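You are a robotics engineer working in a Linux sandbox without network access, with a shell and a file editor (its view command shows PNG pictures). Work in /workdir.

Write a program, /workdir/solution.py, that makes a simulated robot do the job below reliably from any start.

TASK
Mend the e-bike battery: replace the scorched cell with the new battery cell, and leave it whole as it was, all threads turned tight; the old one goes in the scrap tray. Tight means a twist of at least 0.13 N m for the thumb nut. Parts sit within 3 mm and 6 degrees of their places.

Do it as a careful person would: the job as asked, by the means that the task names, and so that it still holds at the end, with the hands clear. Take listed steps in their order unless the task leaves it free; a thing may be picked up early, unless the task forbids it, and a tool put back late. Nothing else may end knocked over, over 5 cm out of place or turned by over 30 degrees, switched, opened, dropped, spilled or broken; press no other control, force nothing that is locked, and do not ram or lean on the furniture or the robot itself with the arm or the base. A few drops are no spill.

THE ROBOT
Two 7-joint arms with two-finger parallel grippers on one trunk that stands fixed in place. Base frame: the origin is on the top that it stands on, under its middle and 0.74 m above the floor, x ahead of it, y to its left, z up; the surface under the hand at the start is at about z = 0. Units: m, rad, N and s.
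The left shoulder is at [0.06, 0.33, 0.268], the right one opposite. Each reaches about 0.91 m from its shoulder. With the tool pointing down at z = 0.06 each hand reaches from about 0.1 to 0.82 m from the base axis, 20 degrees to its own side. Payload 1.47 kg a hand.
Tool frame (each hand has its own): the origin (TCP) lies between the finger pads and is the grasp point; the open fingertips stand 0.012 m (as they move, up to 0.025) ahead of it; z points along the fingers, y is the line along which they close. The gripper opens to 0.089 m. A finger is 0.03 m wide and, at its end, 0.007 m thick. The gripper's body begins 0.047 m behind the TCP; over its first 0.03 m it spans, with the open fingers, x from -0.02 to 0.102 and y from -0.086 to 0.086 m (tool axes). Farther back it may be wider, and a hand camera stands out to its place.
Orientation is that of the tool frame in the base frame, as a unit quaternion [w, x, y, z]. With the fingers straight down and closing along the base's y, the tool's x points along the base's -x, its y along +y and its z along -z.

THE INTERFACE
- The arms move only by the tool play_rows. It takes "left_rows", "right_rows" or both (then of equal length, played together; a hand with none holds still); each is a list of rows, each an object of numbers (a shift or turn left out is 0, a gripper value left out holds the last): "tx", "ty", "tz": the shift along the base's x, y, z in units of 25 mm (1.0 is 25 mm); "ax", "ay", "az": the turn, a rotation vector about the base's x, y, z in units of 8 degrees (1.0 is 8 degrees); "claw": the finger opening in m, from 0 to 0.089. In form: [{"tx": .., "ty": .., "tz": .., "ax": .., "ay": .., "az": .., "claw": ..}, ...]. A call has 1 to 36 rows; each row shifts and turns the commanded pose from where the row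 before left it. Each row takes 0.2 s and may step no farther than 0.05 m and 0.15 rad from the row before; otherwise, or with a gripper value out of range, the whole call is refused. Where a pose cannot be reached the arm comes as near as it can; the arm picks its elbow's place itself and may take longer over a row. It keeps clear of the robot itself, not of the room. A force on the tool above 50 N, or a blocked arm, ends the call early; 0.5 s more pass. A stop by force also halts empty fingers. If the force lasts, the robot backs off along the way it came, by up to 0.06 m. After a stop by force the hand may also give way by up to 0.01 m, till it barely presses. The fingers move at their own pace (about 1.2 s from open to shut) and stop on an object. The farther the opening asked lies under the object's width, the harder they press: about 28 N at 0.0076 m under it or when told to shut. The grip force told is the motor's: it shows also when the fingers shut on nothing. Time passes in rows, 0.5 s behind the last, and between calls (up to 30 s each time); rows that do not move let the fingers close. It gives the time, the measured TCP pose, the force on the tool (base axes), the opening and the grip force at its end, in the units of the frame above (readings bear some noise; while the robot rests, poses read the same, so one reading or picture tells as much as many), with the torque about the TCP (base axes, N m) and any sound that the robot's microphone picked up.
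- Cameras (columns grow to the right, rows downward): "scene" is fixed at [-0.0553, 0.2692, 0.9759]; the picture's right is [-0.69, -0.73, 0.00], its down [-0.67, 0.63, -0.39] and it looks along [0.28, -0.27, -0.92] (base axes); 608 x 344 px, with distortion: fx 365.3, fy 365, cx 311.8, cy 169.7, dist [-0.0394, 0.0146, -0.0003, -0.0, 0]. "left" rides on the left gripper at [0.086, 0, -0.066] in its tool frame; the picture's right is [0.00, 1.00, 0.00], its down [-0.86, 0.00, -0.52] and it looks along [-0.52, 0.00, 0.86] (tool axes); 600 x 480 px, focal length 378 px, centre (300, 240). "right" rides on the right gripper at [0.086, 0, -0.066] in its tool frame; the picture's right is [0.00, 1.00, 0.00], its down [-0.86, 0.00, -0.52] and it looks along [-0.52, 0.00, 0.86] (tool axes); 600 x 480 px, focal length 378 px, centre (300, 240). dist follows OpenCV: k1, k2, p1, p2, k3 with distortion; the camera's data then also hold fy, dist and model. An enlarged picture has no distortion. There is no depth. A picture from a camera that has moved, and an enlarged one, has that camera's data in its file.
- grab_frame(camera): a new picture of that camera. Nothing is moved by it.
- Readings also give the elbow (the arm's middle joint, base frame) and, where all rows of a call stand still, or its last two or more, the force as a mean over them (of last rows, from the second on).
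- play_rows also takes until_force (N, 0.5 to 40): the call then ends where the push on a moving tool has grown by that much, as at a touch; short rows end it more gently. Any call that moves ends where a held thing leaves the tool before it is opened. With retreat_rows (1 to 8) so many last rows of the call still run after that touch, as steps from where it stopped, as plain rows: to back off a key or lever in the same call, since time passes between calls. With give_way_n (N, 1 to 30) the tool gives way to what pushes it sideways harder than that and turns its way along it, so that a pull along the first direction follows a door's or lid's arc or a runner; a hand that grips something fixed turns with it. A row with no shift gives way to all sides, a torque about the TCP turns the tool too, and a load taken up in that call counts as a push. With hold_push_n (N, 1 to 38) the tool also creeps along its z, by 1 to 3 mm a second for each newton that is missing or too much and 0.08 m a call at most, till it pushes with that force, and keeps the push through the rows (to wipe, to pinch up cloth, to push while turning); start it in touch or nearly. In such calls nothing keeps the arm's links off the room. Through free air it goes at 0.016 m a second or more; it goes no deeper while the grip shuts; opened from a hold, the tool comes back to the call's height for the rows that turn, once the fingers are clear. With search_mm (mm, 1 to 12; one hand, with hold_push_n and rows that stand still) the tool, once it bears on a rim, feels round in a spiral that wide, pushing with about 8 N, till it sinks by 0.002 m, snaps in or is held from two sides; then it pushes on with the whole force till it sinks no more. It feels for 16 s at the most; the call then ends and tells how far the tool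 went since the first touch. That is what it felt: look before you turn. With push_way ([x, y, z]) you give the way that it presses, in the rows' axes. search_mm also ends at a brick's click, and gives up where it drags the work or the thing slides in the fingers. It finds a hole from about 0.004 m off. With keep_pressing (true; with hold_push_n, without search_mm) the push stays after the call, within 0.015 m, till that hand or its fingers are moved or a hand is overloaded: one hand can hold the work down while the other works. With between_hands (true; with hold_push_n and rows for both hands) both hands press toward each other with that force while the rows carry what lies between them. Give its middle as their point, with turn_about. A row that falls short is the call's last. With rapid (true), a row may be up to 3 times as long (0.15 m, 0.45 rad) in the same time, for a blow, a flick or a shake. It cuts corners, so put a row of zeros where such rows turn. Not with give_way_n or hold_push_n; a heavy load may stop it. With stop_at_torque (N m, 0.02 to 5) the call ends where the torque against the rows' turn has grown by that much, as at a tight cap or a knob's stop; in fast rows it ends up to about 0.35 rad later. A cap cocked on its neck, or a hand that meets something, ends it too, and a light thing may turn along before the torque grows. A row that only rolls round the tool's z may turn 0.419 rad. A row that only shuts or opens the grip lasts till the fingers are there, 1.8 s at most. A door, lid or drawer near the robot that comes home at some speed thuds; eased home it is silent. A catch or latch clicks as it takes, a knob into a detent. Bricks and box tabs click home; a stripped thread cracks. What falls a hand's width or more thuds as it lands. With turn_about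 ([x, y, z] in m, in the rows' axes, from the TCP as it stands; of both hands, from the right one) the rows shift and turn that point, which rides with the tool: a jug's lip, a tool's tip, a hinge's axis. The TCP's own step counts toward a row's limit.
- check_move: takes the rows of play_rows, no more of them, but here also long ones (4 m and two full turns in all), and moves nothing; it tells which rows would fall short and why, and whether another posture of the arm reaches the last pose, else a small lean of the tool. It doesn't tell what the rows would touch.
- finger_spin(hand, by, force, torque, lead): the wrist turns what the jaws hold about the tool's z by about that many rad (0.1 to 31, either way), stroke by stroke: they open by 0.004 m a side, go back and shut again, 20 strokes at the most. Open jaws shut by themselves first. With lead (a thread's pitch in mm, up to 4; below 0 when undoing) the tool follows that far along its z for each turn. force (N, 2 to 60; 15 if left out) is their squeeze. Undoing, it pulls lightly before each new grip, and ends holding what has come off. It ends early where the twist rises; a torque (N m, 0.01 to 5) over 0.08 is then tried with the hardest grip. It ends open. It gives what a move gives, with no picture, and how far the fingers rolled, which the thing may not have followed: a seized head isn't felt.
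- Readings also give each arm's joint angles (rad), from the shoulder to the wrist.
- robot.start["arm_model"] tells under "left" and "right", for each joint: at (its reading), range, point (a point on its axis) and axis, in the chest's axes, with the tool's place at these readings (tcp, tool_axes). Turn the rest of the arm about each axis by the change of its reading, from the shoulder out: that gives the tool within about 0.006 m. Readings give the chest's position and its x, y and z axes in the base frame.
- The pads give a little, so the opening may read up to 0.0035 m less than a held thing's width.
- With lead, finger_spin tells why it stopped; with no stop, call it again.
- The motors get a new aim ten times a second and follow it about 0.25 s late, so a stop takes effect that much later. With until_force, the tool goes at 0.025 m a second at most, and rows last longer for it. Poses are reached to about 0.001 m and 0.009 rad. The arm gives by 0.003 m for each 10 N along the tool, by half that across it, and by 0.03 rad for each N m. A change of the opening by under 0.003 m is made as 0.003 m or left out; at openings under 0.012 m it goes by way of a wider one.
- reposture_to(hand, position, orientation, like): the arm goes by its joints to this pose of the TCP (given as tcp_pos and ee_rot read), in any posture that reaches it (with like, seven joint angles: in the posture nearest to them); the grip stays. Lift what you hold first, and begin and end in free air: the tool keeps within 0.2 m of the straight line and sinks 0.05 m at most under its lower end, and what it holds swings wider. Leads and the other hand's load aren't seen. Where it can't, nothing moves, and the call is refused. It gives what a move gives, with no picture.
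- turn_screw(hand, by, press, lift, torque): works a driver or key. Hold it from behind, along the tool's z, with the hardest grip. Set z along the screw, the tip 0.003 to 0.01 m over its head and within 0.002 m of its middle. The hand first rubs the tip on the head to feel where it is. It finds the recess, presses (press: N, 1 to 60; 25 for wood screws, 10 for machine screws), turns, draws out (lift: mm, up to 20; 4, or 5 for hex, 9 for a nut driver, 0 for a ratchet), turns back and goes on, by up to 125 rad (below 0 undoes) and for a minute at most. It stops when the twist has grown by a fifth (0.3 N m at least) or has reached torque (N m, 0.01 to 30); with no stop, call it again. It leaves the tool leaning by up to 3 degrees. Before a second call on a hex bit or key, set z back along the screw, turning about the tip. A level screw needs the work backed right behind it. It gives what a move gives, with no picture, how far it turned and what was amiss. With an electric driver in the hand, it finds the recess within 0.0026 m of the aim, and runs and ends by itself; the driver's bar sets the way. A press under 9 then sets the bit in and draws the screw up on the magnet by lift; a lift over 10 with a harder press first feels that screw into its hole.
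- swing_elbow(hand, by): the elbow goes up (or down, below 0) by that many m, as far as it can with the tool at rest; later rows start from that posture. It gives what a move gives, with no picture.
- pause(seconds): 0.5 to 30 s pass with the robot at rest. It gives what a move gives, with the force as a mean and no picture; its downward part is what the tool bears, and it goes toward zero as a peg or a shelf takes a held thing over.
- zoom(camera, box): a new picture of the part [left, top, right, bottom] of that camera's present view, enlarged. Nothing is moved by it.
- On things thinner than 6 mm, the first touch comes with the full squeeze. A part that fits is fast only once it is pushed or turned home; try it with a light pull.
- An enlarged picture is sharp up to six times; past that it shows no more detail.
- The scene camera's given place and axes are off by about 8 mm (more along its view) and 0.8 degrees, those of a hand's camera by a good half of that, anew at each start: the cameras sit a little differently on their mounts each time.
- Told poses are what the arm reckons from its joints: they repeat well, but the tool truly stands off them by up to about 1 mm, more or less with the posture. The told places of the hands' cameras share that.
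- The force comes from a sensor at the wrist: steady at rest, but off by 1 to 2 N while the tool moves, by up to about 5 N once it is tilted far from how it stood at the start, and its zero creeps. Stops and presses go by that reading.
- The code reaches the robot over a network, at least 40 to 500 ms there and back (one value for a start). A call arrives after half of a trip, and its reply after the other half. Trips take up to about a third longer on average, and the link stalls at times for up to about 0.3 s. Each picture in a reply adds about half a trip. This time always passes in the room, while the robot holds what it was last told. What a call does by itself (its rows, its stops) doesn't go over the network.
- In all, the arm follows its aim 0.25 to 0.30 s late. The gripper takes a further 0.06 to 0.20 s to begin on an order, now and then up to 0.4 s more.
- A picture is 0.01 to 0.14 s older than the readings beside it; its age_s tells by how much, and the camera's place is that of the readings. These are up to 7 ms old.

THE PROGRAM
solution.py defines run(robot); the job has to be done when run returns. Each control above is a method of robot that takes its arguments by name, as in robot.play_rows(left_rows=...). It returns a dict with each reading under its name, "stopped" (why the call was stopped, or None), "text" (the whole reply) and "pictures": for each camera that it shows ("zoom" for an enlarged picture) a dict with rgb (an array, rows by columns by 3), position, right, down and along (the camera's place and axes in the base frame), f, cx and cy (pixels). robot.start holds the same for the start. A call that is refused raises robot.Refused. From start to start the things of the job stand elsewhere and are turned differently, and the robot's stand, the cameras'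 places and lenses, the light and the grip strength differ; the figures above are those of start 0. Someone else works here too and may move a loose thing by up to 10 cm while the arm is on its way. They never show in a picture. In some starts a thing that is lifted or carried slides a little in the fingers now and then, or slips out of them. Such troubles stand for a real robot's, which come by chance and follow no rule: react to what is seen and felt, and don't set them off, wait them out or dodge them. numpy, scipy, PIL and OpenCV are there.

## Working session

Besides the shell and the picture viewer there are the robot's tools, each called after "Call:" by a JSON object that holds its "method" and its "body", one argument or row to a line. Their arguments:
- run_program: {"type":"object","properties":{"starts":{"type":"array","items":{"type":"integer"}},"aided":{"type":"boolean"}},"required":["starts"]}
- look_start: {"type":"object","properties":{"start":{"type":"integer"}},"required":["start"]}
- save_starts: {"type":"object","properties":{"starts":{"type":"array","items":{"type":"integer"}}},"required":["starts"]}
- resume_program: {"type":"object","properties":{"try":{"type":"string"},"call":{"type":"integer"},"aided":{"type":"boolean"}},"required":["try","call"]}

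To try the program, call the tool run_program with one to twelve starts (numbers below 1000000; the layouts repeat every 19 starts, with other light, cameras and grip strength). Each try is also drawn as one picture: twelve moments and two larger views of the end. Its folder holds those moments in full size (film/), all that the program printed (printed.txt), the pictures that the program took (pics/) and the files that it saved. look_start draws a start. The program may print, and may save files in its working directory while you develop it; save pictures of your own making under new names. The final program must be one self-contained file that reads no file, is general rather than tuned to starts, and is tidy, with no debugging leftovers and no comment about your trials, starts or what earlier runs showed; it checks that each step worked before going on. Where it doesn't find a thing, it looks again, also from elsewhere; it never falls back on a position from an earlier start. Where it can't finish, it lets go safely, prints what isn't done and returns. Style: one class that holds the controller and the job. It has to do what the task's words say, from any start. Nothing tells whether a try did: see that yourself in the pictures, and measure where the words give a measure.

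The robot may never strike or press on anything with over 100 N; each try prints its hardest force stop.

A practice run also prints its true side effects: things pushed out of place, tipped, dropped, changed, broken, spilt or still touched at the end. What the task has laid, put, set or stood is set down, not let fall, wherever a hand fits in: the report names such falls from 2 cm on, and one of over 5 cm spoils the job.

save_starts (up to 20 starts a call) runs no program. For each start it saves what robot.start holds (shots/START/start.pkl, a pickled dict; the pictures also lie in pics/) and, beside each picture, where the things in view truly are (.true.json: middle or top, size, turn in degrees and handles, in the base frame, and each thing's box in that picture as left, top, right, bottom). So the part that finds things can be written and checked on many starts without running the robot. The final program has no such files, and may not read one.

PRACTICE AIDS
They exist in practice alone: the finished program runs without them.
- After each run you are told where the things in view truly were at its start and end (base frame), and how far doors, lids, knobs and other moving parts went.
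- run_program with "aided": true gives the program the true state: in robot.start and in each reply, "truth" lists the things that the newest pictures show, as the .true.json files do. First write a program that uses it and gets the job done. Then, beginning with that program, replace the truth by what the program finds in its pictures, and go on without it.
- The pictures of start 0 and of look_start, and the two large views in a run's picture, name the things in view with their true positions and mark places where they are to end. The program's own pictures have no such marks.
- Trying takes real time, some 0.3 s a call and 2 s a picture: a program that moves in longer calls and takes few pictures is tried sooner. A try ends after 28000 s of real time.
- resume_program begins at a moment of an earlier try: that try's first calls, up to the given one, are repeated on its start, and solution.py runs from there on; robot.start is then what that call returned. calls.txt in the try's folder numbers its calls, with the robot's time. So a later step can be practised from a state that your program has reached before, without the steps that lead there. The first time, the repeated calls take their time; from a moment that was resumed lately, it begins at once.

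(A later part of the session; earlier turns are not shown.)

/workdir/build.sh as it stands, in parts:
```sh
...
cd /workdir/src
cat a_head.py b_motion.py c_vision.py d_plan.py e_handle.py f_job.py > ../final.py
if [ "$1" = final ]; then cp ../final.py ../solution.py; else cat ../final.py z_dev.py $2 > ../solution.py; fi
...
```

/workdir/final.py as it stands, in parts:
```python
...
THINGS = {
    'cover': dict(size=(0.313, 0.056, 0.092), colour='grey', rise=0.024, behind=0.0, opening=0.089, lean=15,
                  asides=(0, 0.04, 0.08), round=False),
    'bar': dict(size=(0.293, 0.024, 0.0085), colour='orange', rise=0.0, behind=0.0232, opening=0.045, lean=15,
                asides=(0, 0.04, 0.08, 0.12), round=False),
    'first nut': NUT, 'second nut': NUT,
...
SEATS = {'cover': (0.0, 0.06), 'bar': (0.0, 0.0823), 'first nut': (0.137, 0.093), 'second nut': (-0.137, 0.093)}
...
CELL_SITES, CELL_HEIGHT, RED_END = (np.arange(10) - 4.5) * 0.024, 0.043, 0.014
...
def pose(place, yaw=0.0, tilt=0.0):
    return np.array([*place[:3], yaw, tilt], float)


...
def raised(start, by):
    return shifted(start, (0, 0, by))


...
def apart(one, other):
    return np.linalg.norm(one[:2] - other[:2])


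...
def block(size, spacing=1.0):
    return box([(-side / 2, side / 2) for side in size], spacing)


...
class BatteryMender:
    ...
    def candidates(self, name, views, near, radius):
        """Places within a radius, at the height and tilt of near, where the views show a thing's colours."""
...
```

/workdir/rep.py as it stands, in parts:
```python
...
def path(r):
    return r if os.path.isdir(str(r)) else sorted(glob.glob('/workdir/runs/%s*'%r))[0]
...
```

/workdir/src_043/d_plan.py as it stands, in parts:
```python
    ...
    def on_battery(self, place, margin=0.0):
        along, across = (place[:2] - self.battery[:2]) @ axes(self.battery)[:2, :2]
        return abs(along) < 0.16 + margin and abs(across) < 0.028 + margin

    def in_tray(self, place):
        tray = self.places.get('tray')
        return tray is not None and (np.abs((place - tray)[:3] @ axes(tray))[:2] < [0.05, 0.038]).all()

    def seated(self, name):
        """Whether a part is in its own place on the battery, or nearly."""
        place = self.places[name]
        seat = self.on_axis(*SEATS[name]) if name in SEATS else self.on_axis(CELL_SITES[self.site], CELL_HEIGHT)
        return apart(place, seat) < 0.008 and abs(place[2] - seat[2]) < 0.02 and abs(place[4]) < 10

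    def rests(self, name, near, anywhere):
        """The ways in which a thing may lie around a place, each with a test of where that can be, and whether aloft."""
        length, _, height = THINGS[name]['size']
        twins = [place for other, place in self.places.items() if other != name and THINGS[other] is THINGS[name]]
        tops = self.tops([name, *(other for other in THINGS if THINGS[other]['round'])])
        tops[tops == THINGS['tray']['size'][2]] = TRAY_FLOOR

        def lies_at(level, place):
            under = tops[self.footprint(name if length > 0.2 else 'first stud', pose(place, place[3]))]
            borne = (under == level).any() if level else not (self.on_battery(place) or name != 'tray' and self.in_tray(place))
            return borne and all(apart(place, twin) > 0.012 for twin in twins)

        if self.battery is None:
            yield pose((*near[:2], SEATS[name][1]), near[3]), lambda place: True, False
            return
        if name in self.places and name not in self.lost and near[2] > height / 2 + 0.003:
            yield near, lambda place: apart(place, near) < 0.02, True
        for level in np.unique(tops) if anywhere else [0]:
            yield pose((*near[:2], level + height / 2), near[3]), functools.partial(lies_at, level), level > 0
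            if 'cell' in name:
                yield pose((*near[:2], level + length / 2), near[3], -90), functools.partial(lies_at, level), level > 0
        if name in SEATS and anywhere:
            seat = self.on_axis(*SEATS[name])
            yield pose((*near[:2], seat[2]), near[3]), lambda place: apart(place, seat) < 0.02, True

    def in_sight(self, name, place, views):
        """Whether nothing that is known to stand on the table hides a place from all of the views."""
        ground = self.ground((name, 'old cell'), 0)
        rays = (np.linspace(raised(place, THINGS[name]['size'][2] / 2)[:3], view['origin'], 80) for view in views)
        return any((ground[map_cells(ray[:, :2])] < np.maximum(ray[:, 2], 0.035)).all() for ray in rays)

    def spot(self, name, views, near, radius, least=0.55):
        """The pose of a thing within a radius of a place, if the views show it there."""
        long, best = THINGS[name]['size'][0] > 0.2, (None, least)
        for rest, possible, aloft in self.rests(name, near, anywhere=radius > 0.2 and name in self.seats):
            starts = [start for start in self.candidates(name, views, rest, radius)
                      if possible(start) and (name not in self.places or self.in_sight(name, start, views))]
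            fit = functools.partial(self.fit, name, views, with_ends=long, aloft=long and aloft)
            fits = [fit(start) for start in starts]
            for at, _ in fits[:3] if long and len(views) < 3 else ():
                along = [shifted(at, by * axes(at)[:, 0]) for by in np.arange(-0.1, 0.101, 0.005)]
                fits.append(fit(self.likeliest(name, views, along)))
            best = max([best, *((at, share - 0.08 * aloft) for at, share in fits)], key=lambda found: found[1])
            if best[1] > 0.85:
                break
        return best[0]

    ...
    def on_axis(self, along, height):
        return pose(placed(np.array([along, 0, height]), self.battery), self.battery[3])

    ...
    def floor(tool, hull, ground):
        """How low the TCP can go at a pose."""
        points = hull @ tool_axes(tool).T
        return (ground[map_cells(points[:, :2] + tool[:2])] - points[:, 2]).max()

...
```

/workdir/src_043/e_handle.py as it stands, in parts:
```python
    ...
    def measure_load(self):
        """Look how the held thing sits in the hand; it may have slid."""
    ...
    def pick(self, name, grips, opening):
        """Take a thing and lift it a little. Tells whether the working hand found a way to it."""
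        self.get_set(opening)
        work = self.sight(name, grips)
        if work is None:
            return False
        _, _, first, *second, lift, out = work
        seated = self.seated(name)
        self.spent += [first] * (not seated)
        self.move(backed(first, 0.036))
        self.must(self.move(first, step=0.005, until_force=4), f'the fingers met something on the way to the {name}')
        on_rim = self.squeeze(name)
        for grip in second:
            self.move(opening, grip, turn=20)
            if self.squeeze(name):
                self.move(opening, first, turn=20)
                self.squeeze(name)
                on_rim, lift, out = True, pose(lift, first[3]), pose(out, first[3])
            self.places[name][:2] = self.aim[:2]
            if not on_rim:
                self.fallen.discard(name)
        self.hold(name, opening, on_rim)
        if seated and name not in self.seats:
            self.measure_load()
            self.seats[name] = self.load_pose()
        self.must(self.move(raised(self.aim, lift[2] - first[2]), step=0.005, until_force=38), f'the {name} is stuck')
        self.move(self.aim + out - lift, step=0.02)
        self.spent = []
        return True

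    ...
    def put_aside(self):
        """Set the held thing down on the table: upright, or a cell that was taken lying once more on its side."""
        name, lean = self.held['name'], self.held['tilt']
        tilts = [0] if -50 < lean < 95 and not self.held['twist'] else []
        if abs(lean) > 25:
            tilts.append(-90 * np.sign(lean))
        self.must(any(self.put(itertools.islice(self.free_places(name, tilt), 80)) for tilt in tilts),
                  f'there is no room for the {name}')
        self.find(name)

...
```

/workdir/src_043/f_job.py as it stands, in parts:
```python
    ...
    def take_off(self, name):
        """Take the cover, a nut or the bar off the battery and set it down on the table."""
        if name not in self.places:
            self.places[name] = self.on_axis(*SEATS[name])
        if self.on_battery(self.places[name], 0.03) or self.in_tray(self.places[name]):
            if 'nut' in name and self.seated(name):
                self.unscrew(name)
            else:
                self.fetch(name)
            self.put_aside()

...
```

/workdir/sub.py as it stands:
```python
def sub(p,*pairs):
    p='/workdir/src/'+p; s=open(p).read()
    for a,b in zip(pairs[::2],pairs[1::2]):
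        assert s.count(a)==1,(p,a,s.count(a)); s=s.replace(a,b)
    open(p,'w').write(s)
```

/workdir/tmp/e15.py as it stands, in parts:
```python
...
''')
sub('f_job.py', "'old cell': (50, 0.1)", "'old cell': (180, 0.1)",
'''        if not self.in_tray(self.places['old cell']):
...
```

```bash
cd /workdir; for s in 228 237; do awk '/take_off cover/{f=1} f' runs/043_start$s/log.txt | grep -v TRUTH | head -42 | cut -c1-220; echo; done
```

```text
  32   44.0 > take_off cover
  32   44.0  > fetch cover
  32   44.0   > work_with right
  32   44.0   > pick cover ~ 0.089
  33   66.6    play 1  aim [  0.27  -0.12  0.36 -135.   0. ] at [0.27, -0.1198, 0.3603] w 0.0888 g 0.1 F [-0.1, 0.0, 0.1] J [0.5,-0.6,0.2,2.2,0.1,1.6,-0.1] 
  33   66.6    > approach ~ [cover, base, row, first stud, second stud]
  35   69.9     play 11  aim [ 0.2258 -0.0306  0.194 -90.1128  0.  ] at [0.2259, -0.0308, 0.1944] w 0.0888 g 0.0 F [-0.1, -0.1, 0.2] J [0.8,-0.4,0.3,2.5,0.1,1.0,-0.6] 
  35   69.9    < approach = [[ 0.2258 -0.0306  0.194 -90.1128  0.  ], [ 0.226  0.0794  0.194 -90.1128  0.  ], [ 0.226  0.0794  0.084 -90.1128  0.  ], [ 0.226  0.0794  0.106 -90.1128  0.  ], [ 0.226  0.0794  0.116 -90.112
  35   69.9    > find cover
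  36   69.9     < spot cover [<view 36>] [ 0.226  0.0794  0.06  -90.1128  0.  ] 0.14 = None (1.4s)
  36   69.9     > work_with right
  36   69.9     > approach [[[  0.17   0.08   0.36  -105.0184  45.  ]]]
  38   75.1      play 11  aim [  0.17   0.08   0.36  -105.0184  45.  ] at [0.1696, 0.0799, 0.3604] w 0.0888 g 0.1 F [-0.4, -0.1, 0.4] J [0.9,-0.8,0.3,2.6,0.5,0.5,-0.4] 
  38   75.1     < approach = [[  0.17   0.08   0.36  -105.0184  45.  ]] 
  39   75.1      < fit cover [<view 39>] [ 0.23   0.0874  0.06  -88.    0.  ] = [[ 0.2279  0.0833  0.051 -89.8355  1.991 ], 0.9948] 
  39   75.1      < fit cover [<view 39>] [ 0.2279  0.0833  0.051 -89.8355  1.991 ] = [[ 0.2279  0.0833  0.051 -89.8377  1.9794], 0.9948] 
  39   75.1     < spot cover [<view 39>] [ 0.226  0.0794  0.06  -90.1128  0.  ] 0.3 0.4 = [ 0.2279  0.0833  0.051 -89.8355  1.991 ] (1.4s)
  39   75.1     > work_with right
  39   75.1    > approach ~ [cover, base, row, first stud, second stud]
  41   80.3     play 11  aim [ 0.2282 -0.0276  0.185 -89.8355  0.  ] at [0.2281, -0.0269, 0.1845] w 0.0888 g 0.0 F [0.2, 0.1, 0.0] J [0.8,-0.4,0.3,2.5,0.1,1.0,-0.6] 
  41   80.3    < approach = [[ 0.2282 -0.0276  0.185 -89.8355  0.  ], [ 0.2279  0.0824  0.185 -89.8355  0.  ], [ 0.2279  0.0824  0.075 -89.8355  0.  ], [ 0.2279  0.0824  0.097 -89.8355  0.  ], [ 0.2279  0.0824  0.107 -89
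  41   80.3    > find cover
  42   80.3      < fit cover [<view 42>] [ 0.2359  0.0993  0.051 -96.    1.991 ] = [[ 0.2242  0.11   0.0615 -89.8669  1.4055], 0] 
  42   80.3      < fit cover [<view 42>] [ 0.2243  0.08   0.0607 -89.8669  1.4055] = [[ 0.2243  0.0781  0.0604 -89.8455  1.0925], 0.9708] 
  42   80.3     < spot cover [<view 42>] [ 0.2279  0.0833  0.051 -89.8355  1.991 ] 0.14 = [ 0.2243  0.0781  0.0604 -89.8455  1.0925] (1.6s)
  42   80.3     > work_with right
  42   80.3    > approach ~ [cover, base, row, first stud, second stud]
  44   84.4     play 5  aim [ 0.2246 -0.0323  0.1944 -89.8455  0.  ] at [0.2243, -0.0327, 0.194] w 0.0888 g 0.0 F [0.2, 0.0, -0.1] J [0.8,-0.4,0.3,2.5,0.1,1.0,-0.6] 
  44   84.4    < approach = [[ 0.2246 -0.0323  0.1944 -89.8455  0.  ], [ 0.2243  0.0777  0.1944 -89.8455  0.  ], [ 0.2243  0.0777  0.0844 -89.8455  0.  ], [ 0.2243  0.0777  0.1064 -89.8455  0.  ], [ 0.2243  0.0777  0.116
  44   84.4    > find cover
  45   84.4     < spot cover [<view 45>] [ 0.2243  0.0781  0.0604 -89.8455  1.0925] 0.14 = None (1.8s)
  45   84.4     > work_with right
  45   84.4     > approach [[[  0.17   0.08   0.36  -105.0184  45.  ]]]
  47   89.9      play 11  aim [  0.17   0.08   0.36  -105.0184  45.  ] at [0.1694, 0.0807, 0.3603] w 0.0888 g 0.0 F [0.0, -0.1, 0.2] J [0.9,-0.8,0.4,2.6,0.5,0.5,-0.4] 
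  47   89.9     < approach = [[  0.17   0.08   0.36  -105.0184  45.  ]] 
  48   89.9      < fit cover [<view 48>] [ 0.2283 0.0901 0.0604 88.   1.0925] = [[ 0.2281 0.0831 0.0512 90.1947 -2.2478], 0.9896] 
  48   89.9      < fit cover [<view 48>] [ 0.2281 0.0831 0.0512 90.1947 -2.2478] = [[ 0.2281 0.0831 0.0512 90.1933 -2.2393], 0.9896] 
  48   89.9     < spot cover [<view 48>] [ 0.2243  0.0781  0.0604 -89.8455  1.0925] 0.3 0.4 = [ 0.2281 0.0831 0.0512 90.1947 -2.2478] (2.4s)
  48   89.9     > work_with right
  48   89.9    > approach ~ [cover, base, row, first stud, second stud]
  50   94.3     repo 0 {'position': [0.1699561264733716, 0.08050851342299928, 0.3602789020358219], 'like': [1.0348982531336455, -0.7136133588609203, 0.269614046694563, 2.616455361655397, 0.40946793845623203, 0.4613122866
  51   95.4     repo 0 {'position': [0.1699561264733716, 0.08050851342299928, 0.3602789020358219], 'like': [1.1267191589317813, -0.7036784294190637, 0.18314889374638404, 2.6235809135837536, 0.2689156436652905, 0.44337250

  45   54.4 > take_off cover
  45   54.4  > fetch cover
  45   54.4   > work_with right
  45   54.4   > pick cover ~ 0.089
  46   76.2    play 1  aim [  0.27  -0.12  0.36 -135.   0. ] at [0.2698, -0.1195, 0.3594] w 0.0888 g 0.1 F [0.3, 0.0, -0.3] J [0.5,-0.6,0.2,2.2,0.1,1.6,-0.1] 
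  46   76.2    > approach ~ [cover, base, row, first stud, second stud]
  48   79.4     play 11  aim [ 0.2719  0.0217  0.194 -90.2467  0.  ] at [0.272, 0.0213, 0.1942] w 0.0888 g 0.1 F [0.0, -0.5, -0.4] J [0.7,-0.2,0.3,2.3,0.1,1.0,-0.6] 
  48   79.4    < approach = [[ 0.2719  0.0217  0.194 -90.2467  0.  ], [ 0.2724  0.1317  0.194 -90.2467  0.  ], [ 0.2724  0.1317  0.084 -90.2467  0.  ], [ 0.2724  0.1317  0.106 -90.2467  0.  ], [ 0.2724  0.1317  0.116 -90
  48   79.4    > find cover
  49   79.4     < spot cover [<view 49>] [ 0.2724  0.1317  0.06  -90.2467  0.  ] 0.14 = None (1.3s)
  49   79.4     > work_with right
  49   79.4     > approach [[[  0.3   0.17   0.36 -115.641  25.  ]]]
  51   84.2      play 10  aim [  0.3   0.17   0.36 -115.641  25.  ] at [0.2998, 0.1695, 0.3596] w 0.0888 g 0.0 F [0.4, -0.1, -1.0] J [0.7,-0.1,0.4,1.9,0.1,0.9,-0.0] 
  51   84.2     < approach = [[  0.3   0.17   0.36 -115.641  25.  ]] 
  52   84.2      < fit cover [<view 52>] [ 0.2684  0.1397  0.06  -88.    0.  ] = [[ 0.2731  0.1301  0.0701 -90.7314  4.1625], 0.8047] 
  52   84.2      < fit cover [<view 52>] [ 0.2731  0.1301  0.0701 -90.7314  4.1625] = [[ 0.2725  0.13   0.0676 -90.4077  2.771 ], 0.8584] 
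  52   84.2      < fit cover [<view 52>] [  0.1524  0.3917  0.046 -128.    0.  ] = [[  0.1565  0.3979  0.046 -130.8234  0.  ], 0.3409] 
  52   84.2      < fit cover [<view 52>] [  0.2219  0.4735  0.046 -130.8234  0.  ] = [[  0.2354  0.4712  0.046 -137.6972  0.  ], 0.368] 
  52   84.2     < spot cover [<view 52>] [ 0.2724  0.1317  0.06  -90.2467  0.  ] 0.3 0.4 = [ 0.2725  0.13   0.0676 -90.4077  2.771 ] (2.3s)
  52   84.2     > work_with right
  52   84.2    > approach ~ [cover, base, row, first stud, second stud]
  54   90.0     play 10  aim [ 0.2717  0.0189  0.2015 -90.4077  0.  ] at [0.2718, 0.0193, 0.2017] w 0.0888 g 0.0 F [0.1, 0.1, -0.1] J [0.7,-0.2,0.3,2.3,0.1,1.0,-0.6] 
  54   90.0    < approach = [[ 0.2717  0.0189  0.2015 -90.4077  0.  ], [ 0.2725  0.1289  0.2015 -90.4077  0.  ], [ 0.2725  0.1289  0.0915 -90.4077  0.  ], [ 0.2725  0.1289  0.1135 -90.4077  0.  ], [ 0.2725  0.1289  0.123
  54   90.0    > find cover
  55   90.0     < spot cover [<view 55>] [ 0.2725  0.13   0.0676 -90.4077  2.771 ] 0.14 = None (2.0s)
  55   90.0     > work_with right
  55   90.0     > approach [[[  0.3   0.17   0.36 -115.641  25.  ]]]
  57   95.3      play 10  aim [  0.3   0.17   0.36 -115.641  25.  ] at [0.2992, 0.1694, 0.3601] w 0.0888 g 0.1 F [0.3, 0.3, 0.0] J [0.7,-0.1,0.4,1.9,0.1,0.9,-0.0] 
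  57   95.3     < approach = [[  0.3   0.17   0.36 -115.641  25.  ]] 
  58   95.3      < fit cover [<view 58>] [ 0.2685  0.134  0.0676 -92.    2.771 ] = [[ 0.2739  0.1308  0.0738 -91.0978  5.681 ], 0.8112] 
  58   95.3      < fit cover [<view 58>] [ 0.2739  0.1308  0.0738 -91.0978  5.681 ] = [[ 0.2739  0.1308  0.0738 -91.0969  5.6832], 0.8112] 
  58   95.3      < fit cover [<view 58>] [  0.1485  0.39   0.046 -128.    0.  ] = [[  0.1564  0.3982  0.046 -130.5355  0.  ], 0.3305] 
  58   95.3      < fit cover [<view 58>] [  0.2214  0.4742  0.046 -130.5355  0.  ] = [[  0.2349  0.4719  0.046 -137.3222  0.  ], 0.3333] 
  58   95.3     < spot cover [<view 58>] [ 0.2725  0.13   0.0676 -90.4077  2.771 ] 0.3 0.4 = [ 0.2739  0.1308  0.0738 -91.0978  5.681 ] (3.3s)
  58   95.3     > work_with right
  58   95.3    > approach ~ [cover, base, row, first stud, second stud]
  60  101.9     play 9  aim [ 0.2718  0.0184  0.2077 -91.0978  0.  ] at [0.2714, 0.0182, 0.2078] w 0.0888 g 0.1 F [-0.2, 0.1, 0.0] J [0.7,-0.2,0.3,2.3,0.1,1.0,-0.6] 
  60  101.9    < approach = [[ 0.2718  0.0184  0.2077 -91.0978  0.  ], [ 0.2739  0.1284  0.2077 -91.0978  0.  ], [ 0.2739  0.1284  0.0977 -91.0978  0.  ], [ 0.2739  0.1284  0.1197 -91.0978  0.  ], [ 0.2739  0.1284  0.129
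  60  101.9    > find cover
  61  101.9     < spot cover [<view 61>] [ 0.2739  0.1308  0.0738 -91.0978  5.681 ] 0.14 = None (1.7s)
  61  101.9     > work_with right
  61  101.9     > approach [[[  0.3   0.17   0.36 -115.641  25.  ]]]
```

```bash
cd /workdir; cat tmp/t8.py; cat tmp/t7.py; time python tmp/t8.py '042*' 2>&1 | cut -c1-220
```

```text
"""t8.py runs: re-run the search for every slipped thing on the recorded views"""
import sys; sys.path.insert(0,'/workdir'); sys.path.insert(0,'/workdir/tmp')
from t7 import *
TN={'bar':'contact rail','cover':'battery cover','old cell':'scorched cell','new cell':'battery cell','first nut':'thumb nut','second nut':'thumb nut'}
def truths(r,name,after):
    it=records(r); next(it)
    for n,(c,a,rep) in enumerate(it,1):
        if n>after and isinstance(rep,dict):
            for t in rep.get('truth',[]):
                if t['name']==TN[name] and 'centre' in t: yield n,t
for r in sorted(sum((glob.glob('/workdir/runs/'+a) for a in sys.argv[1:]),[])):
    S=[s for s in states(r) if s['lost']]; seen=set()
    S=[s for i,s in enumerate(S) if i==0 or s['calls']-S[i-1]['calls']>12 or s['lost']!=S[i-1]['lost']][:6]
    if not S: continue
    m,V=load(r,{n for s in S for n in range(s['calls'],s['calls']+9)})
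    for s in S:
        for k in 'heights places seats battery site lost'.split(): setattr(m,k,s[k])
        name=s['lost'][-1]; near=s['places'][name]; ns=[n for n in sorted(V) if s['calls']<n<s['calls']+9][:2]
        F=BatteryMender.fit; L=[]
        def fit(*a,**k):
            o=F(m,*a,**k); L.append(o); return o
        m.fit=fit; t=time.time(); p=m.spot(name,[V[ns[0]]],near,0.3); t=time.time()-t
        ref=near if p is None else p
        T=[x for n,x in truths(r,name,s['calls']) if n<s['calls']+14 and not (name=='new cell' and x['centre'][2]==0.043)]
        T=min(T,key=lambda x:np.linalg.norm(np.subtract(x['centre'],ref[:3])),default=None)
        print(r[-12:].replace('_start',':'),ns[0],name[:8],None if p is None else p.round(3).tolist(),'%.2f'%max([x for a,x in L if a is p] or [0]),'%.0fs'%t,'| T',T and (T['centre'],T.get('yaw'),T.get('tilt')))
import sys; sys.path.insert(0,'/workdir')
from rep import *
def states(r):
    with open(path(r)+'/states.pkl','rb') as f:
        while True:
            try: yield pickle.load(f)
            except EOFError: return
def setup(r,ns):
    m,V=load(r,set(ns)); S=[s for s in states(r) if s['calls']<=min(ns)][-1]
    for k in 'heights places seats battery site'.split(): setattr(m,k,S[k])
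    return m,V
if __name__=='__main__':
    r,name=sys.argv[1:3]; near=np.array(eval(sys.argv[3]),float); ns=list(map(int,sys.argv[4:])); m,V=setup(r,ns)
    m.places[name]=near; m.lost=[name]
    F=m.fit
    def fit(*a,**k):
        o=F(*a,**k); L.append(o); return o
    m.fit=fit
    for n in ns:
        L=[]; p=m.spot(name,[V[n]],near,0.3,0.4); print(n,short(p),["%.3f %d %.2f"%(a[2],a[4],s) for a,s in sorted(L,key=lambda x:-x[1])[:4]])
042:209 90 first nu [0.229, -0.061, 0.093, 0.0, 0.0] 0.86 0s | T ([0.225, -0.057, 0.099], -82.0, 0)
042:209 226 new cell [0.145, -0.013, 0.01, 98.849, -90.0] 0.79 4s | T ([0.145, -0.013, 0.011], 10.0, 90)
042:209 265 new cell [0.577, -0.133, 0.035, -180.0, 0.0] 0.89 0s | T ([0.577, -0.134, 0.035], 131.0, 0)
042:210 129 second n [0.221, 0.151, 0.006, 0.0, 0.0] 1.00 0s | T ([0.221, 0.15, 0.007], 92.0, 180)
042:210 147 second n [0.189, 0.056, 0.006, -0.0, 0.0] 0.98 0s | T ([0.189, 0.055, 0.007], 45.0, 180)
042:210 196 old cell [0.416, 0.022, 0.019, -10.463, -90.0] 0.78 5s | T None
042:210 249 old cell [0.519, -0.458, 0.01, -182.119, -90.0] 0.69 4s | T ([0.521, -0.457, 0.011], -93.0, 90)
042:211 55 cover [0.35, -0.099, 0.046, -93.56, 0.0] 0.98 2s | T ([0.35, -0.101, 0.046], -94.0, 0)
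042:211 131 second n [0.171, 0.046, 0.006, -180.0, 0.0] 1.00 0s | T ([0.171, 0.045, 0.007], -5.0, 0)
042:211 201 new cell [0.097, -0.063, 0.01, 53.035, -90.0] 0.85 4s | T ([0.096, -0.065, 0.011], -37.0, 90)
042:211 260 new cell [0.396, -0.335, 0.01, -177.361, -90.0] 0.98 1s | T ([0.396, -0.335, 0.011], -87.0, 90)
042:211 347 second n [0.264, 0.155, 0.092, 0.0, 0.0] 0.82 0s | T None
042:212 133 second n [0.347, -0.179, 0.01, -180.0, 0.0] 1.00 0s | T ([0.347, -0.179, 0.011], -41.0, 0)
042:212 178 old cell [0.368, 0.039, 0.035, -180.0, 0.0] 0.83 4s | T ([0.392, 0.033, 0.011], -90.0, 90)
042:213 94 first nu [0.297, 0.051, 0.006, 0.0, 0.0] 1.00 0s | T ([0.298, 0.05, 0.007], 59.0, 0)
042:213 134 second n [0.298, 0.201, 0.006, -180.0, 0.0] 1.00 0s | T ([0.297, 0.201, 0.007], 37.0, 0)
042:213 154 bar [0.157, 0.11, 0.004, -89.935, 0.0] 0.99 1s | T ([0.157, 0.11, 0.005], -90.0, 0)
042:214 92 first nu [0.333, 0.111, 0.006, -180.0, 0.0] 1.00 0s | T ([0.332, 0.11, 0.007], 46.0, 0)
042:214 169 bar [0.534, -0.1, 0.004, -90.398, 0.0] 0.99 1s | T ([0.534, -0.101, 0.005], -90.0, 0)
042:214 216 new cell [0.341, 0.093, 0.035, 0.0, 0.0] 0.96 0s | T None
042:214 257 bar [0.534, -0.1, 0.004, -90.671, 0.0] 0.99 1s | T ([0.534, -0.1, 0.005], -90.0, 0)
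042:214 275 bar [0.404, 0.033, 0.004, -96.466, 0.0] 0.96 1s | T ([0.404, 0.032, 0.005], -96.0, 0)
042:215 316 first nu [0.185, 0.061, 0.006, 0.0, 0.0] 0.68 0s | T None
042:216 55 cover [0.362, -0.184, 0.046, -89.559, 0.0] 0.99 2s | T ([0.361, -0.187, 0.046], -90.0, 0)
042:217 129 second n [0.442, -0.356, 0.006, -180.0, 0.0] 1.00 0s | T ([0.442, -0.357, 0.007], 8.0, 0)
042:217 180 old cell [0.256, -0.124, 0.035, -180.0, 0.0] 0.72 4s | T ([0.262, -0.126, 0.035], -133.0, 0)
042:218 133 second n [0.515, -0.307, 0.006, -180.0, 0.0] 0.80 0s | T ([0.515, -0.308, 0.01], 36.0, 90)
042:218 155 bar [0.135, 0.109, 0.004, -61.82, 0.0] 0.99 1s | T ([0.135, 0.109, 0.005], -62.0, 0)
042:218 282 new cell [0.157, 0.295, 0.035, -180.0, 0.0] 0.97 0s | T ([0.159, 0.296, 0.035], 153.0, 0)
042:219 187 old cell [0.178, 0.093, 0.01, -207.688, -90.0] 1.00 1s | T ([0.178, 0.093, 0.011], -118.0, 90)
042:219 210 old cell None 0.00 4s | T ([0.132, -0.107, 0.015], 63.0, 90)
042:219 261 bar None 0.00 3s | T ([0.302, -0.327, 0.097], -104.0, 0)
042:220 154 second n [0.249, 0.113, 0.006, -180.0, 0.0] 1.00 0s | T ([0.248, 0.116, 0.007], -63.0, 180)
042:220 312 new cell [0.283, 0.138, 0.01, -190.633, -90.0] 0.99 1s | T ([0.282, 0.138, 0.011], -101.0, 90)
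042:220 333 new cell [0.281, 0.028, 0.01, -153.506, -90.0] 0.99 1s | T ([0.282, 0.028, 0.01], -64.0, 90)
real	0m51.274s
user	0m46.688s
sys	0m1.150s
```

```bash
cd /workdir; cat > tmp/e17.py <<'E'
from sub import sub
sub('d_plan.py',
"""        length, _, height = THINGS[name]['size']
""", """        length, width, height = THINGS[name]['size']
        lying = abs(near[4]) > 45
""",
"""        if name in self.places and name not in self.lost and near[2] > height / 2 + 0.003:
            yield near, lambda place: apart(place, near) < 0.02, True
""", """        if name in self.places and name not in self.lost and near[2] > (width if lying else height) / 2 + 0.003:
            yield pose(near, near[3], near[4] * lying), lambda place: apart(place, near) < 0.02 + length / 2, not self.seated(name)
""",
"yield pose((*near[:2], level + length / 2), near[3], -90)", "yield pose((*near[:2], level + width / 2), near[3], -90)",
"""lambda place: apart(place, seat) < 0.02, True
""", """lambda place: apart(place, seat) < 0.02, False

    def settled(self, name, place):
        \"\"\"The pose in which a long thing comes to rest on what stands under it.\"\"\"
        body, tops = block(THINGS[name]['size'], 0.008), self.tops([name])
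        leaning = (pose(place, place[3], tilt) for tilt in sorted(range(-40, 41), key=abs))
        return min((raised(at, self.floor(at, body, tops) - at[2]) for at in leaning), key=lambda at: at[2])
""",
"""            starts = [start for start in self.candidates(name, views, rest, radius)
                      if possible(start) and (name not in self.places or self.in_sight(name, start, views))]
            fit = functools.partial(self.fit, name, views, with_ends=long, aloft=long and aloft)
            fits = [fit(start) for start in starts]
""", """
            def fit(start):
                if long and aloft:
                    start = self.settled(name, self.fit(name, views, start, aloft=True)[0])
                return self.fit(name, views, start, with_ends=long)

            fits = [fit(start) for start in self.candidates(name, views, rest, radius)
                    if possible(start) and (name not in self.places or self.in_sight(name, start, views))]
""")
sub('e_handle.py', "        if abs(lean) > 25:\n", "        if abs(lean) > 25 and 'cell' in name:\n")
E
PYTHONPATH=. python tmp/e17.py; ./build.sh; sed -i 's/ns=\[n for n in sorted(V) if s\[.calls.\]<n<s\[.calls.\]+9\]\[:2\]/&/' tmp/t8.py; time python tmp/t8.py '042*' 2>&1 | grep 'bar\|cover' | cut -c1-220; ./lg.sh 042_start219 255 300 200 | head -50
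```

```text
1444 final.py
042:211 55 cover [0.35, -0.099, 0.046, -93.56, 0.0] 0.98 2s | T ([0.35, -0.101, 0.046], -94.0, 0)
042:213 154 bar [0.157, 0.11, 0.004, -89.935, 0.0] 0.99 1s | T ([0.157, 0.11, 0.005], -90.0, 0)
042:214 169 bar [0.534, -0.1, 0.004, -90.398, 0.0] 0.99 1s | T ([0.534, -0.101, 0.005], -90.0, 0)
042:214 257 bar [0.534, -0.1, 0.004, -90.671, 0.0] 0.99 1s | T ([0.534, -0.1, 0.005], -90.0, 0)
042:214 275 bar [0.404, 0.033, 0.004, -96.466, 0.0] 0.96 1s | T ([0.404, 0.032, 0.005], -96.0, 0)
042:216 55 cover [0.362, -0.184, 0.046, -89.559, 0.0] 0.99 1s | T ([0.361, -0.187, 0.046], -90.0, 0)
042:218 155 bar [0.135, 0.109, 0.004, -61.82, 0.0] 0.99 1s | T ([0.135, 0.109, 0.005], -62.0, 0)
042:219 261 bar None 0.00 3s | T ([0.302, -0.327, 0.097], -104.0, 0)
 255 493.8 > seat [[[0.276 0.0302 0.1414 -89.5291 -0.3753], [0.276 0.0302 0.106 -89.5291 -0.3753]]] 0.003
 256 493.8 INJECT bar 31 of 59
 258 503.3 < approach RAISED the bar slipped out of the fingers
 258 503.3 < seat RAISED the bar slipped out of the fingers
 258 503.3 < put_on RAISED the bar slipped out of the fingers
 258 503.3 > recover
 261 505.6 TRUTH contact rail [0.302, -0.327, 0.097] -104.0 0
 261 505.6 < spot bar [<view 261>] [0.3261 -0.2905 0.1121 -75.6194 -0.05] 0.3 = None (0.6s)
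 263 510.9 < approach = [[0.38 -0.3 0.36 -174.6442 0.]] 
 264 510.9 TRUTH thumb nut [0.129, 0.031, 0.007] -38.0 0
 264 510.9 < spot bar [<view 264>] [0.3261 -0.2905 0.1121 -75.6194 -0.05] 0.3 0.4 = [0.2652 -0.3013 0.0043 -103.6926 0.] (1.0s)
 264 510.9 > put_on bar
 264 510.9 > fetch bar 0
 264 510.9 > pick bar ~ 0.045
 267 516.9 < approach = [[0.2629 -0.311 0.1875 -103.6926 0.], [0.2747 -0.2625 0.1374 -103.6926 0.], [0.2747 -0.2625 0.0274 -103.6926 0.], [0.2747 -0.2625 0.0494 -103.6926 0.], [0.2747 -0.2625 0.0494 -
 268 516.9 < spot bar [<view 268>] [0.2652 -0.3013 0.0043 -103.6926 0.] 0.14 = None (0.5s)
 270 521.3 < approach = [[0.38 -0.3 0.36 -174.6442 0.]] 
 271 521.3 < spot bar [<view 271>] [0.2652 -0.3013 0.0043 -103.6926 0.] 0.3 0.4 = [0.265 -0.3012 0.0043 -103.9666 0.] (1.2s)
 273 526.5 < approach = [[0.2626 -0.311 0.1875 -103.9666 0.], [0.2747 -0.2624 0.1374 -103.9666 0.], [0.2747 -0.2624 0.0274 -103.9666 0.], [0.2747 -0.2624 0.0494 -103.9666 0.], [0.2747 -0.2624 0.0494 -
 278 529.8 < approach = [[0.2626 -0.311 0.1875 -103.9666 0.], [0.2747 -0.2624 0.1374 -103.9666 0.], [0.2747 -0.2624 0.0274 -103.9666 0.], [0.2747 -0.2624 0.0494 -103.9666 0.], [0.2747 -0.2624 0.0494 -
 279 529.8 < spot bar [<view 279>] [0.265 -0.3012 0.0043 -103.9666 0.] 0.14 = None (0.6s)
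 281 534.3 < approach = [[0.38 -0.3 0.36 -174.6442 0.]] 
 282 534.3 < spot bar [<view 282>] [0.265 -0.3012 0.0043 -103.9666 0.] 0.3 0.4 = [0.2654 -0.3013 0.0043 -103.9764 0.] (1.2s)
 284 539.5 < approach = [[0.263 -0.311 0.1875 -103.9764 0.], [0.2751 -0.2624 0.1374 -103.9764 0.], [0.2751 -0.2624 0.0274 -103.9764 0.], [0.2751 -0.2624 0.0494 -103.9764 0.], [0.2751 -0.2624 0.0494 -1
 289 542.8 < approach = [[0.263 -0.311 0.1875 -103.9764 0.], [0.2751 -0.2624 0.1374 -103.9764 0.], [0.2751 -0.2624 0.0274 -103.9764 0.], [0.2751 -0.2624 0.0494 -103.9764 0.], [0.2751 -0.2624 0.0494 -1
 290 542.8 < spot bar [<view 290>] [0.2654 -0.3013 0.0043 -103.9764 0.] 0.14 = None (0.5s)
 292 547.2 < approach = [[0.38 -0.3 0.36 -174.6442 0.]] 
 293 547.2 < spot bar [<view 293>] [0.2654 -0.3013 0.0043 -103.9764 0.] 0.3 0.4 = [0.2655 -0.3016 0.0043 -103.9613 0.] (1.3s)
 293 547.2 < pick RAISED the bar does not stay in sight
 293 547.2 < fetch RAISED the bar does not stay in sight
 293 547.2 < put_on RAISED the bar does not stay in sight
 293 547.2 > recover
 295 550.5 > put_on bar
 295 550.5 > fetch bar 0
 295 550.5 > pick bar ~ 0.045
 298 555.5 < approach = [[0.2631 -0.3113 0.1875 -103.9613 0.], [0.2751 -0.2628 0.1374 -103.9613 0.], [0.2751 -0.2628 0.0274 -103.9613 0.], [0.2751 -0.2628 0.0494 -103.9613 0.], [0.2751 -0.2628 0.0494 
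 299 555.5 < spot bar [<view 299>] [0.2655 -0.3016 0.0043 -103.9613 0.] 0.14 = None (0.5s)
real	0m51.920s
user	0m47.588s
sys	0m0.672s
```

```bash
cd /workdir; python tmp/t7.py 042_start219 bar '[0.3261,-0.2905,0.1121,-75.6,0]' 261 264 268 271; python - <<'E'
import sys; sys.path.insert(0,'/workdir'); sys.path.insert(0,'/workdir/tmp')
from t7 import *
import glob,re
for f in sorted(glob.glob('/workdir/runs/0[2-4]*/log.txt')):
    seen=set()
    for l in open(f):
        m=re.search(r'TRUTH (contact rail|battery cover) \[([-0-9.]+), ([-0-9.]+), ([-0-9.]+)\] (\S+) (\S+)',l)
        if m:
            z=float(m[4]); t=float(m[6]); ok=(0.005,0.083) if 'rail' in m[1] else (0.046,0.06)
            if (min(abs(z-o) for o in ok)>0.002 or t>1) and (m[1],round(z,2)) not in seen: seen.add((m[1],round(z,2))); print(f[14:-8],l.strip()[:90])
E
```

```text
261 None ['0.098 -2 1.00', '0.098 0 0.90', '0.089 -5 0.78', '0.098 -5 0.77']
264 [  0.301  -0.3298  0.0963 -103.7771  0.  ] ['0.096 0 0.99', '0.096 0 0.99', '0.096 0 0.99', '0.096 0 0.98']
268 [  0.3032  -0.3284  0.0963 -103.0494  0.  ] ['0.096 0 1.00', '0.096 0 1.00', '0.095 0 0.98', '0.048 21 0.85']
271 [  0.3006  -0.3299  0.0963 -103.7922  0.  ] ['0.096 0 0.99', '0.096 0 0.99', '0.096 0 0.99', '0.096 0 0.99']
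022_start3 2  788.2 TRUTH battery cover [0.275, 0.13, 0.167] -90.0 0
022_start3 4  790.3 TRUTH battery cover [0.276, 0.129, 0.089] -90.0 0
025_start18 51   82.8   TRUTH battery cover [0.175, 0.025, 0.066] -90.0 2
025_start18 168  373.0   TRUTH contact rail [0.233, 0.077, 0.012] -80.0 90
042_start219 261  505.6   TRUTH contact rail [0.302, -0.327, 0.097] -104.0 0
```

Call:
{"method": "run_program", "body": {
  "starts": [228,237],
  "aided": true
}}

```text
start 228: the program ran to its end; ended at 819 s after 359 calls; force stops 0; side effects: none; picture: runs/044_start228/film.png
truly, at the start (base frame, m): battery cell middle [0.003, 0.233, 0.035], turned -59.0 degrees; battery cover middle [0.225, 0.08, 0.06], turned -90.0 degrees; pack scrap top [0.175, -0.213, 0.004], turned -69.0 degrees; battery leaflet middle [0.472, 0.137, 0.133], turned -101.0 degrees; scrap tray middle [0.175, -0.213, 0.013], turned -69.0 degrees; cell block middle [0.225, 0.41, 0.011], turned -90.0 degrees
truly, at the end (base frame, m): battery cell middle [0.225, 0.092, 0.043], turned -4.0 degrees; battery cover middle [0.225, 0.08, 0.06], turned -90.0 degrees; scorched cell middle [0.175, -0.214, 0.039], turned -135.0 degrees; pack scrap top [0.175, -0.213, 0.004], turned -69.0 degrees; scrap tray middle [0.175, -0.213, 0.013], turned -69.0 degrees
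The battery is mended.

start 237: the program ran to its end; ended at 922 s after 456 calls; force stops 0; side effects: none; picture: runs/044_start237/film.png
truly, at the start (base frame, m): battery cell middle [0.149, 0.305, 0.035], turned 153.0 degrees; battery cover middle [0.275, 0.13, 0.06], turned -90.0 degrees; pack scrap top [0.143, -0.111, 0.004], turned -57.0 degrees; cell block middle [0.275, 0.46, 0.011], turned -90.0 degrees; battery leaflet middle [0.485, 0.001, 0.133], turned -70.0 degrees
truly, at the end (base frame, m): battery cell middle [0.275, 0.142, 0.043], turned 15.0 degrees; battery cover middle [0.275, 0.13, 0.06], turned -90.0 degrees; scorched cell middle [0.141, -0.114, 0.039], turned -111.0 degrees; pack scrap top [0.143, -0.111, 0.004], turned -57.0 degrees
The battery is mended.
```

```bash
cd /workdir; cat > tmp/e18.py <<'E'
from sub import sub
sub('d_plan.py',
"""        place = self.places[name]
        seat = self.on_axis(*SEATS[name]) if name in SEATS else self.on_axis(CELL_SITES[self.site], CELL_HEIGHT)
        return""", """        if name not in self.seats:
            return name != 'new cell'
        place, seat = self.places[name], self.seats[name]
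        return""",
"""        if self.battery is None:
            yield pose((*near[:2], SEATS[name][1]), near[3]), lambda place: True, False
""", """        if name in SEATS and name not in self.seats:
            yield pose((*near[:2], SEATS[name][1]), near[3]), lambda place: self.battery is None or self.on_battery(place), False
""")
sub('f_job.py', "        if self.on_battery(self.places[name], 0.03) or self.in_tray(self.places[name]):",
"        if self.seated(name) or self.on_battery(self.places[name], 0.03) or self.in_tray(self.places[name]):")
E
PYTHONPATH=. python tmp/e18.py; grep -n "seated(" src/*.py | cut -c1-170; grep -n "seats\[" src/*.py | cut -c1-170
```

```text
src/d_plan.py:11:    def seated(self, name):
src/d_plan.py:35:            yield pose(near, near[3], near[4] * lying), lambda place: apart(place, near) < 0.02 + length / 2, not self.seated(name)
src/e_handle.py:15:        any_side = 'nut' in name or 'cell' in name and not self.seated(name)
src/e_handle.py:40:            leaning = last[4] and not self.seated(name)
src/e_handle.py:54:            ignore = self.parts_on_battery() if self.seated(name) else (name, 'tray')[:1 + self.in_tray(before)]
src/e_handle.py:56:            if work is None or 'cell' in name and self.seated(name):
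src/e_handle.py:80:        if self.seated(name):
src/e_handle.py:116:        seated = self.seated(name)
src/e_handle.py:146:            most, asides = (15, (0,)) if self.seated(name) else (thing['lean'], thing['asides'])
src/f_job.py:7:        if self.seated(name) or self.on_battery(self.places[name], 0.03) or self.in_tray(self.places[name]):
src/f_job.py:8:            if 'nut' in name and self.seated(name):
src/f_job.py:82:        if not self.seated(name) or self.places[name][2] > CELL_HEIGHT + 0.007:
src/f_job.py:86:        self.must(bool(self.seated(name) and self.places[name][2] < CELL_HEIGHT + 0.007),
src/d_plan.py:15:        place, seat = self.places[name], self.seats[name]
src/d_plan.py:153:        seat = pose((*self.seats[name][:2], CELL_HEIGHT), self.battery[3])
src/e_handle.py:95:            self.seats[name] = shifted(self.seats[name], yaw=180)
src/e_handle.py:133:            self.seats[name] = self.load_pose()
src/e_handle.py:209:        goal = self.tool_for(pose(self.seats[name], work[0][3]))
src/e_handle.py:223:        self.must('snap' in self.reading['text'] or bool(self.load_pose()[2] < self.seats['cover'][2] + 0.0013),
src/e_handle.py:229:        seat = self.seats[name] if yaw is None else pose(self.seats[name], yaw)
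src/e_handle.py:263:        loosened, self.seats[name] = name in self.seats, pose((*self.aim[:2], SEATS[name][1]))
src/e_handle.py:289:        work = self.seat(self.stroke_works(self.seats[name]), THREAD_LENGTH + 0.0025)
src/e_handle.py:292:        if self.load_pose()[2] < self.seats[name][2] + 0.002:
src/e_handle.py:296:        self.places[name], self.held = self.seats[name], None
src/f_job.py:16:        self.set_battery(self.seats['cover'])
src/f_job.py:39:        first, second = self.seats['first nut'], self.seats['second nut']
src/f_job.py:81:        self.seats[name] = self.seats['old cell']
```

```bash
cd /workdir; cat > tmp/e19.py <<'E'
from sub import sub
sub('e_handle.py', """        if seated and name not in self.seats:
            self.measure_load()
""", """        if name not in self.seats:
            with contextlib.suppress(RuntimeError):
                self.measure_load()
""")
E
PYTHONPATH=. python tmp/e19.py; sed -i 's/^INJECT = .*/INJECT = 0.13/' src/z_dev.py; ./build.sh; python mock.py q 3 | cut -c1-100
```

```text
1446 final.py
layout 3 The battery is mended.
    [('r', [0.137, 0.145, 0.07, -54.182, 0.0])] 3s
```

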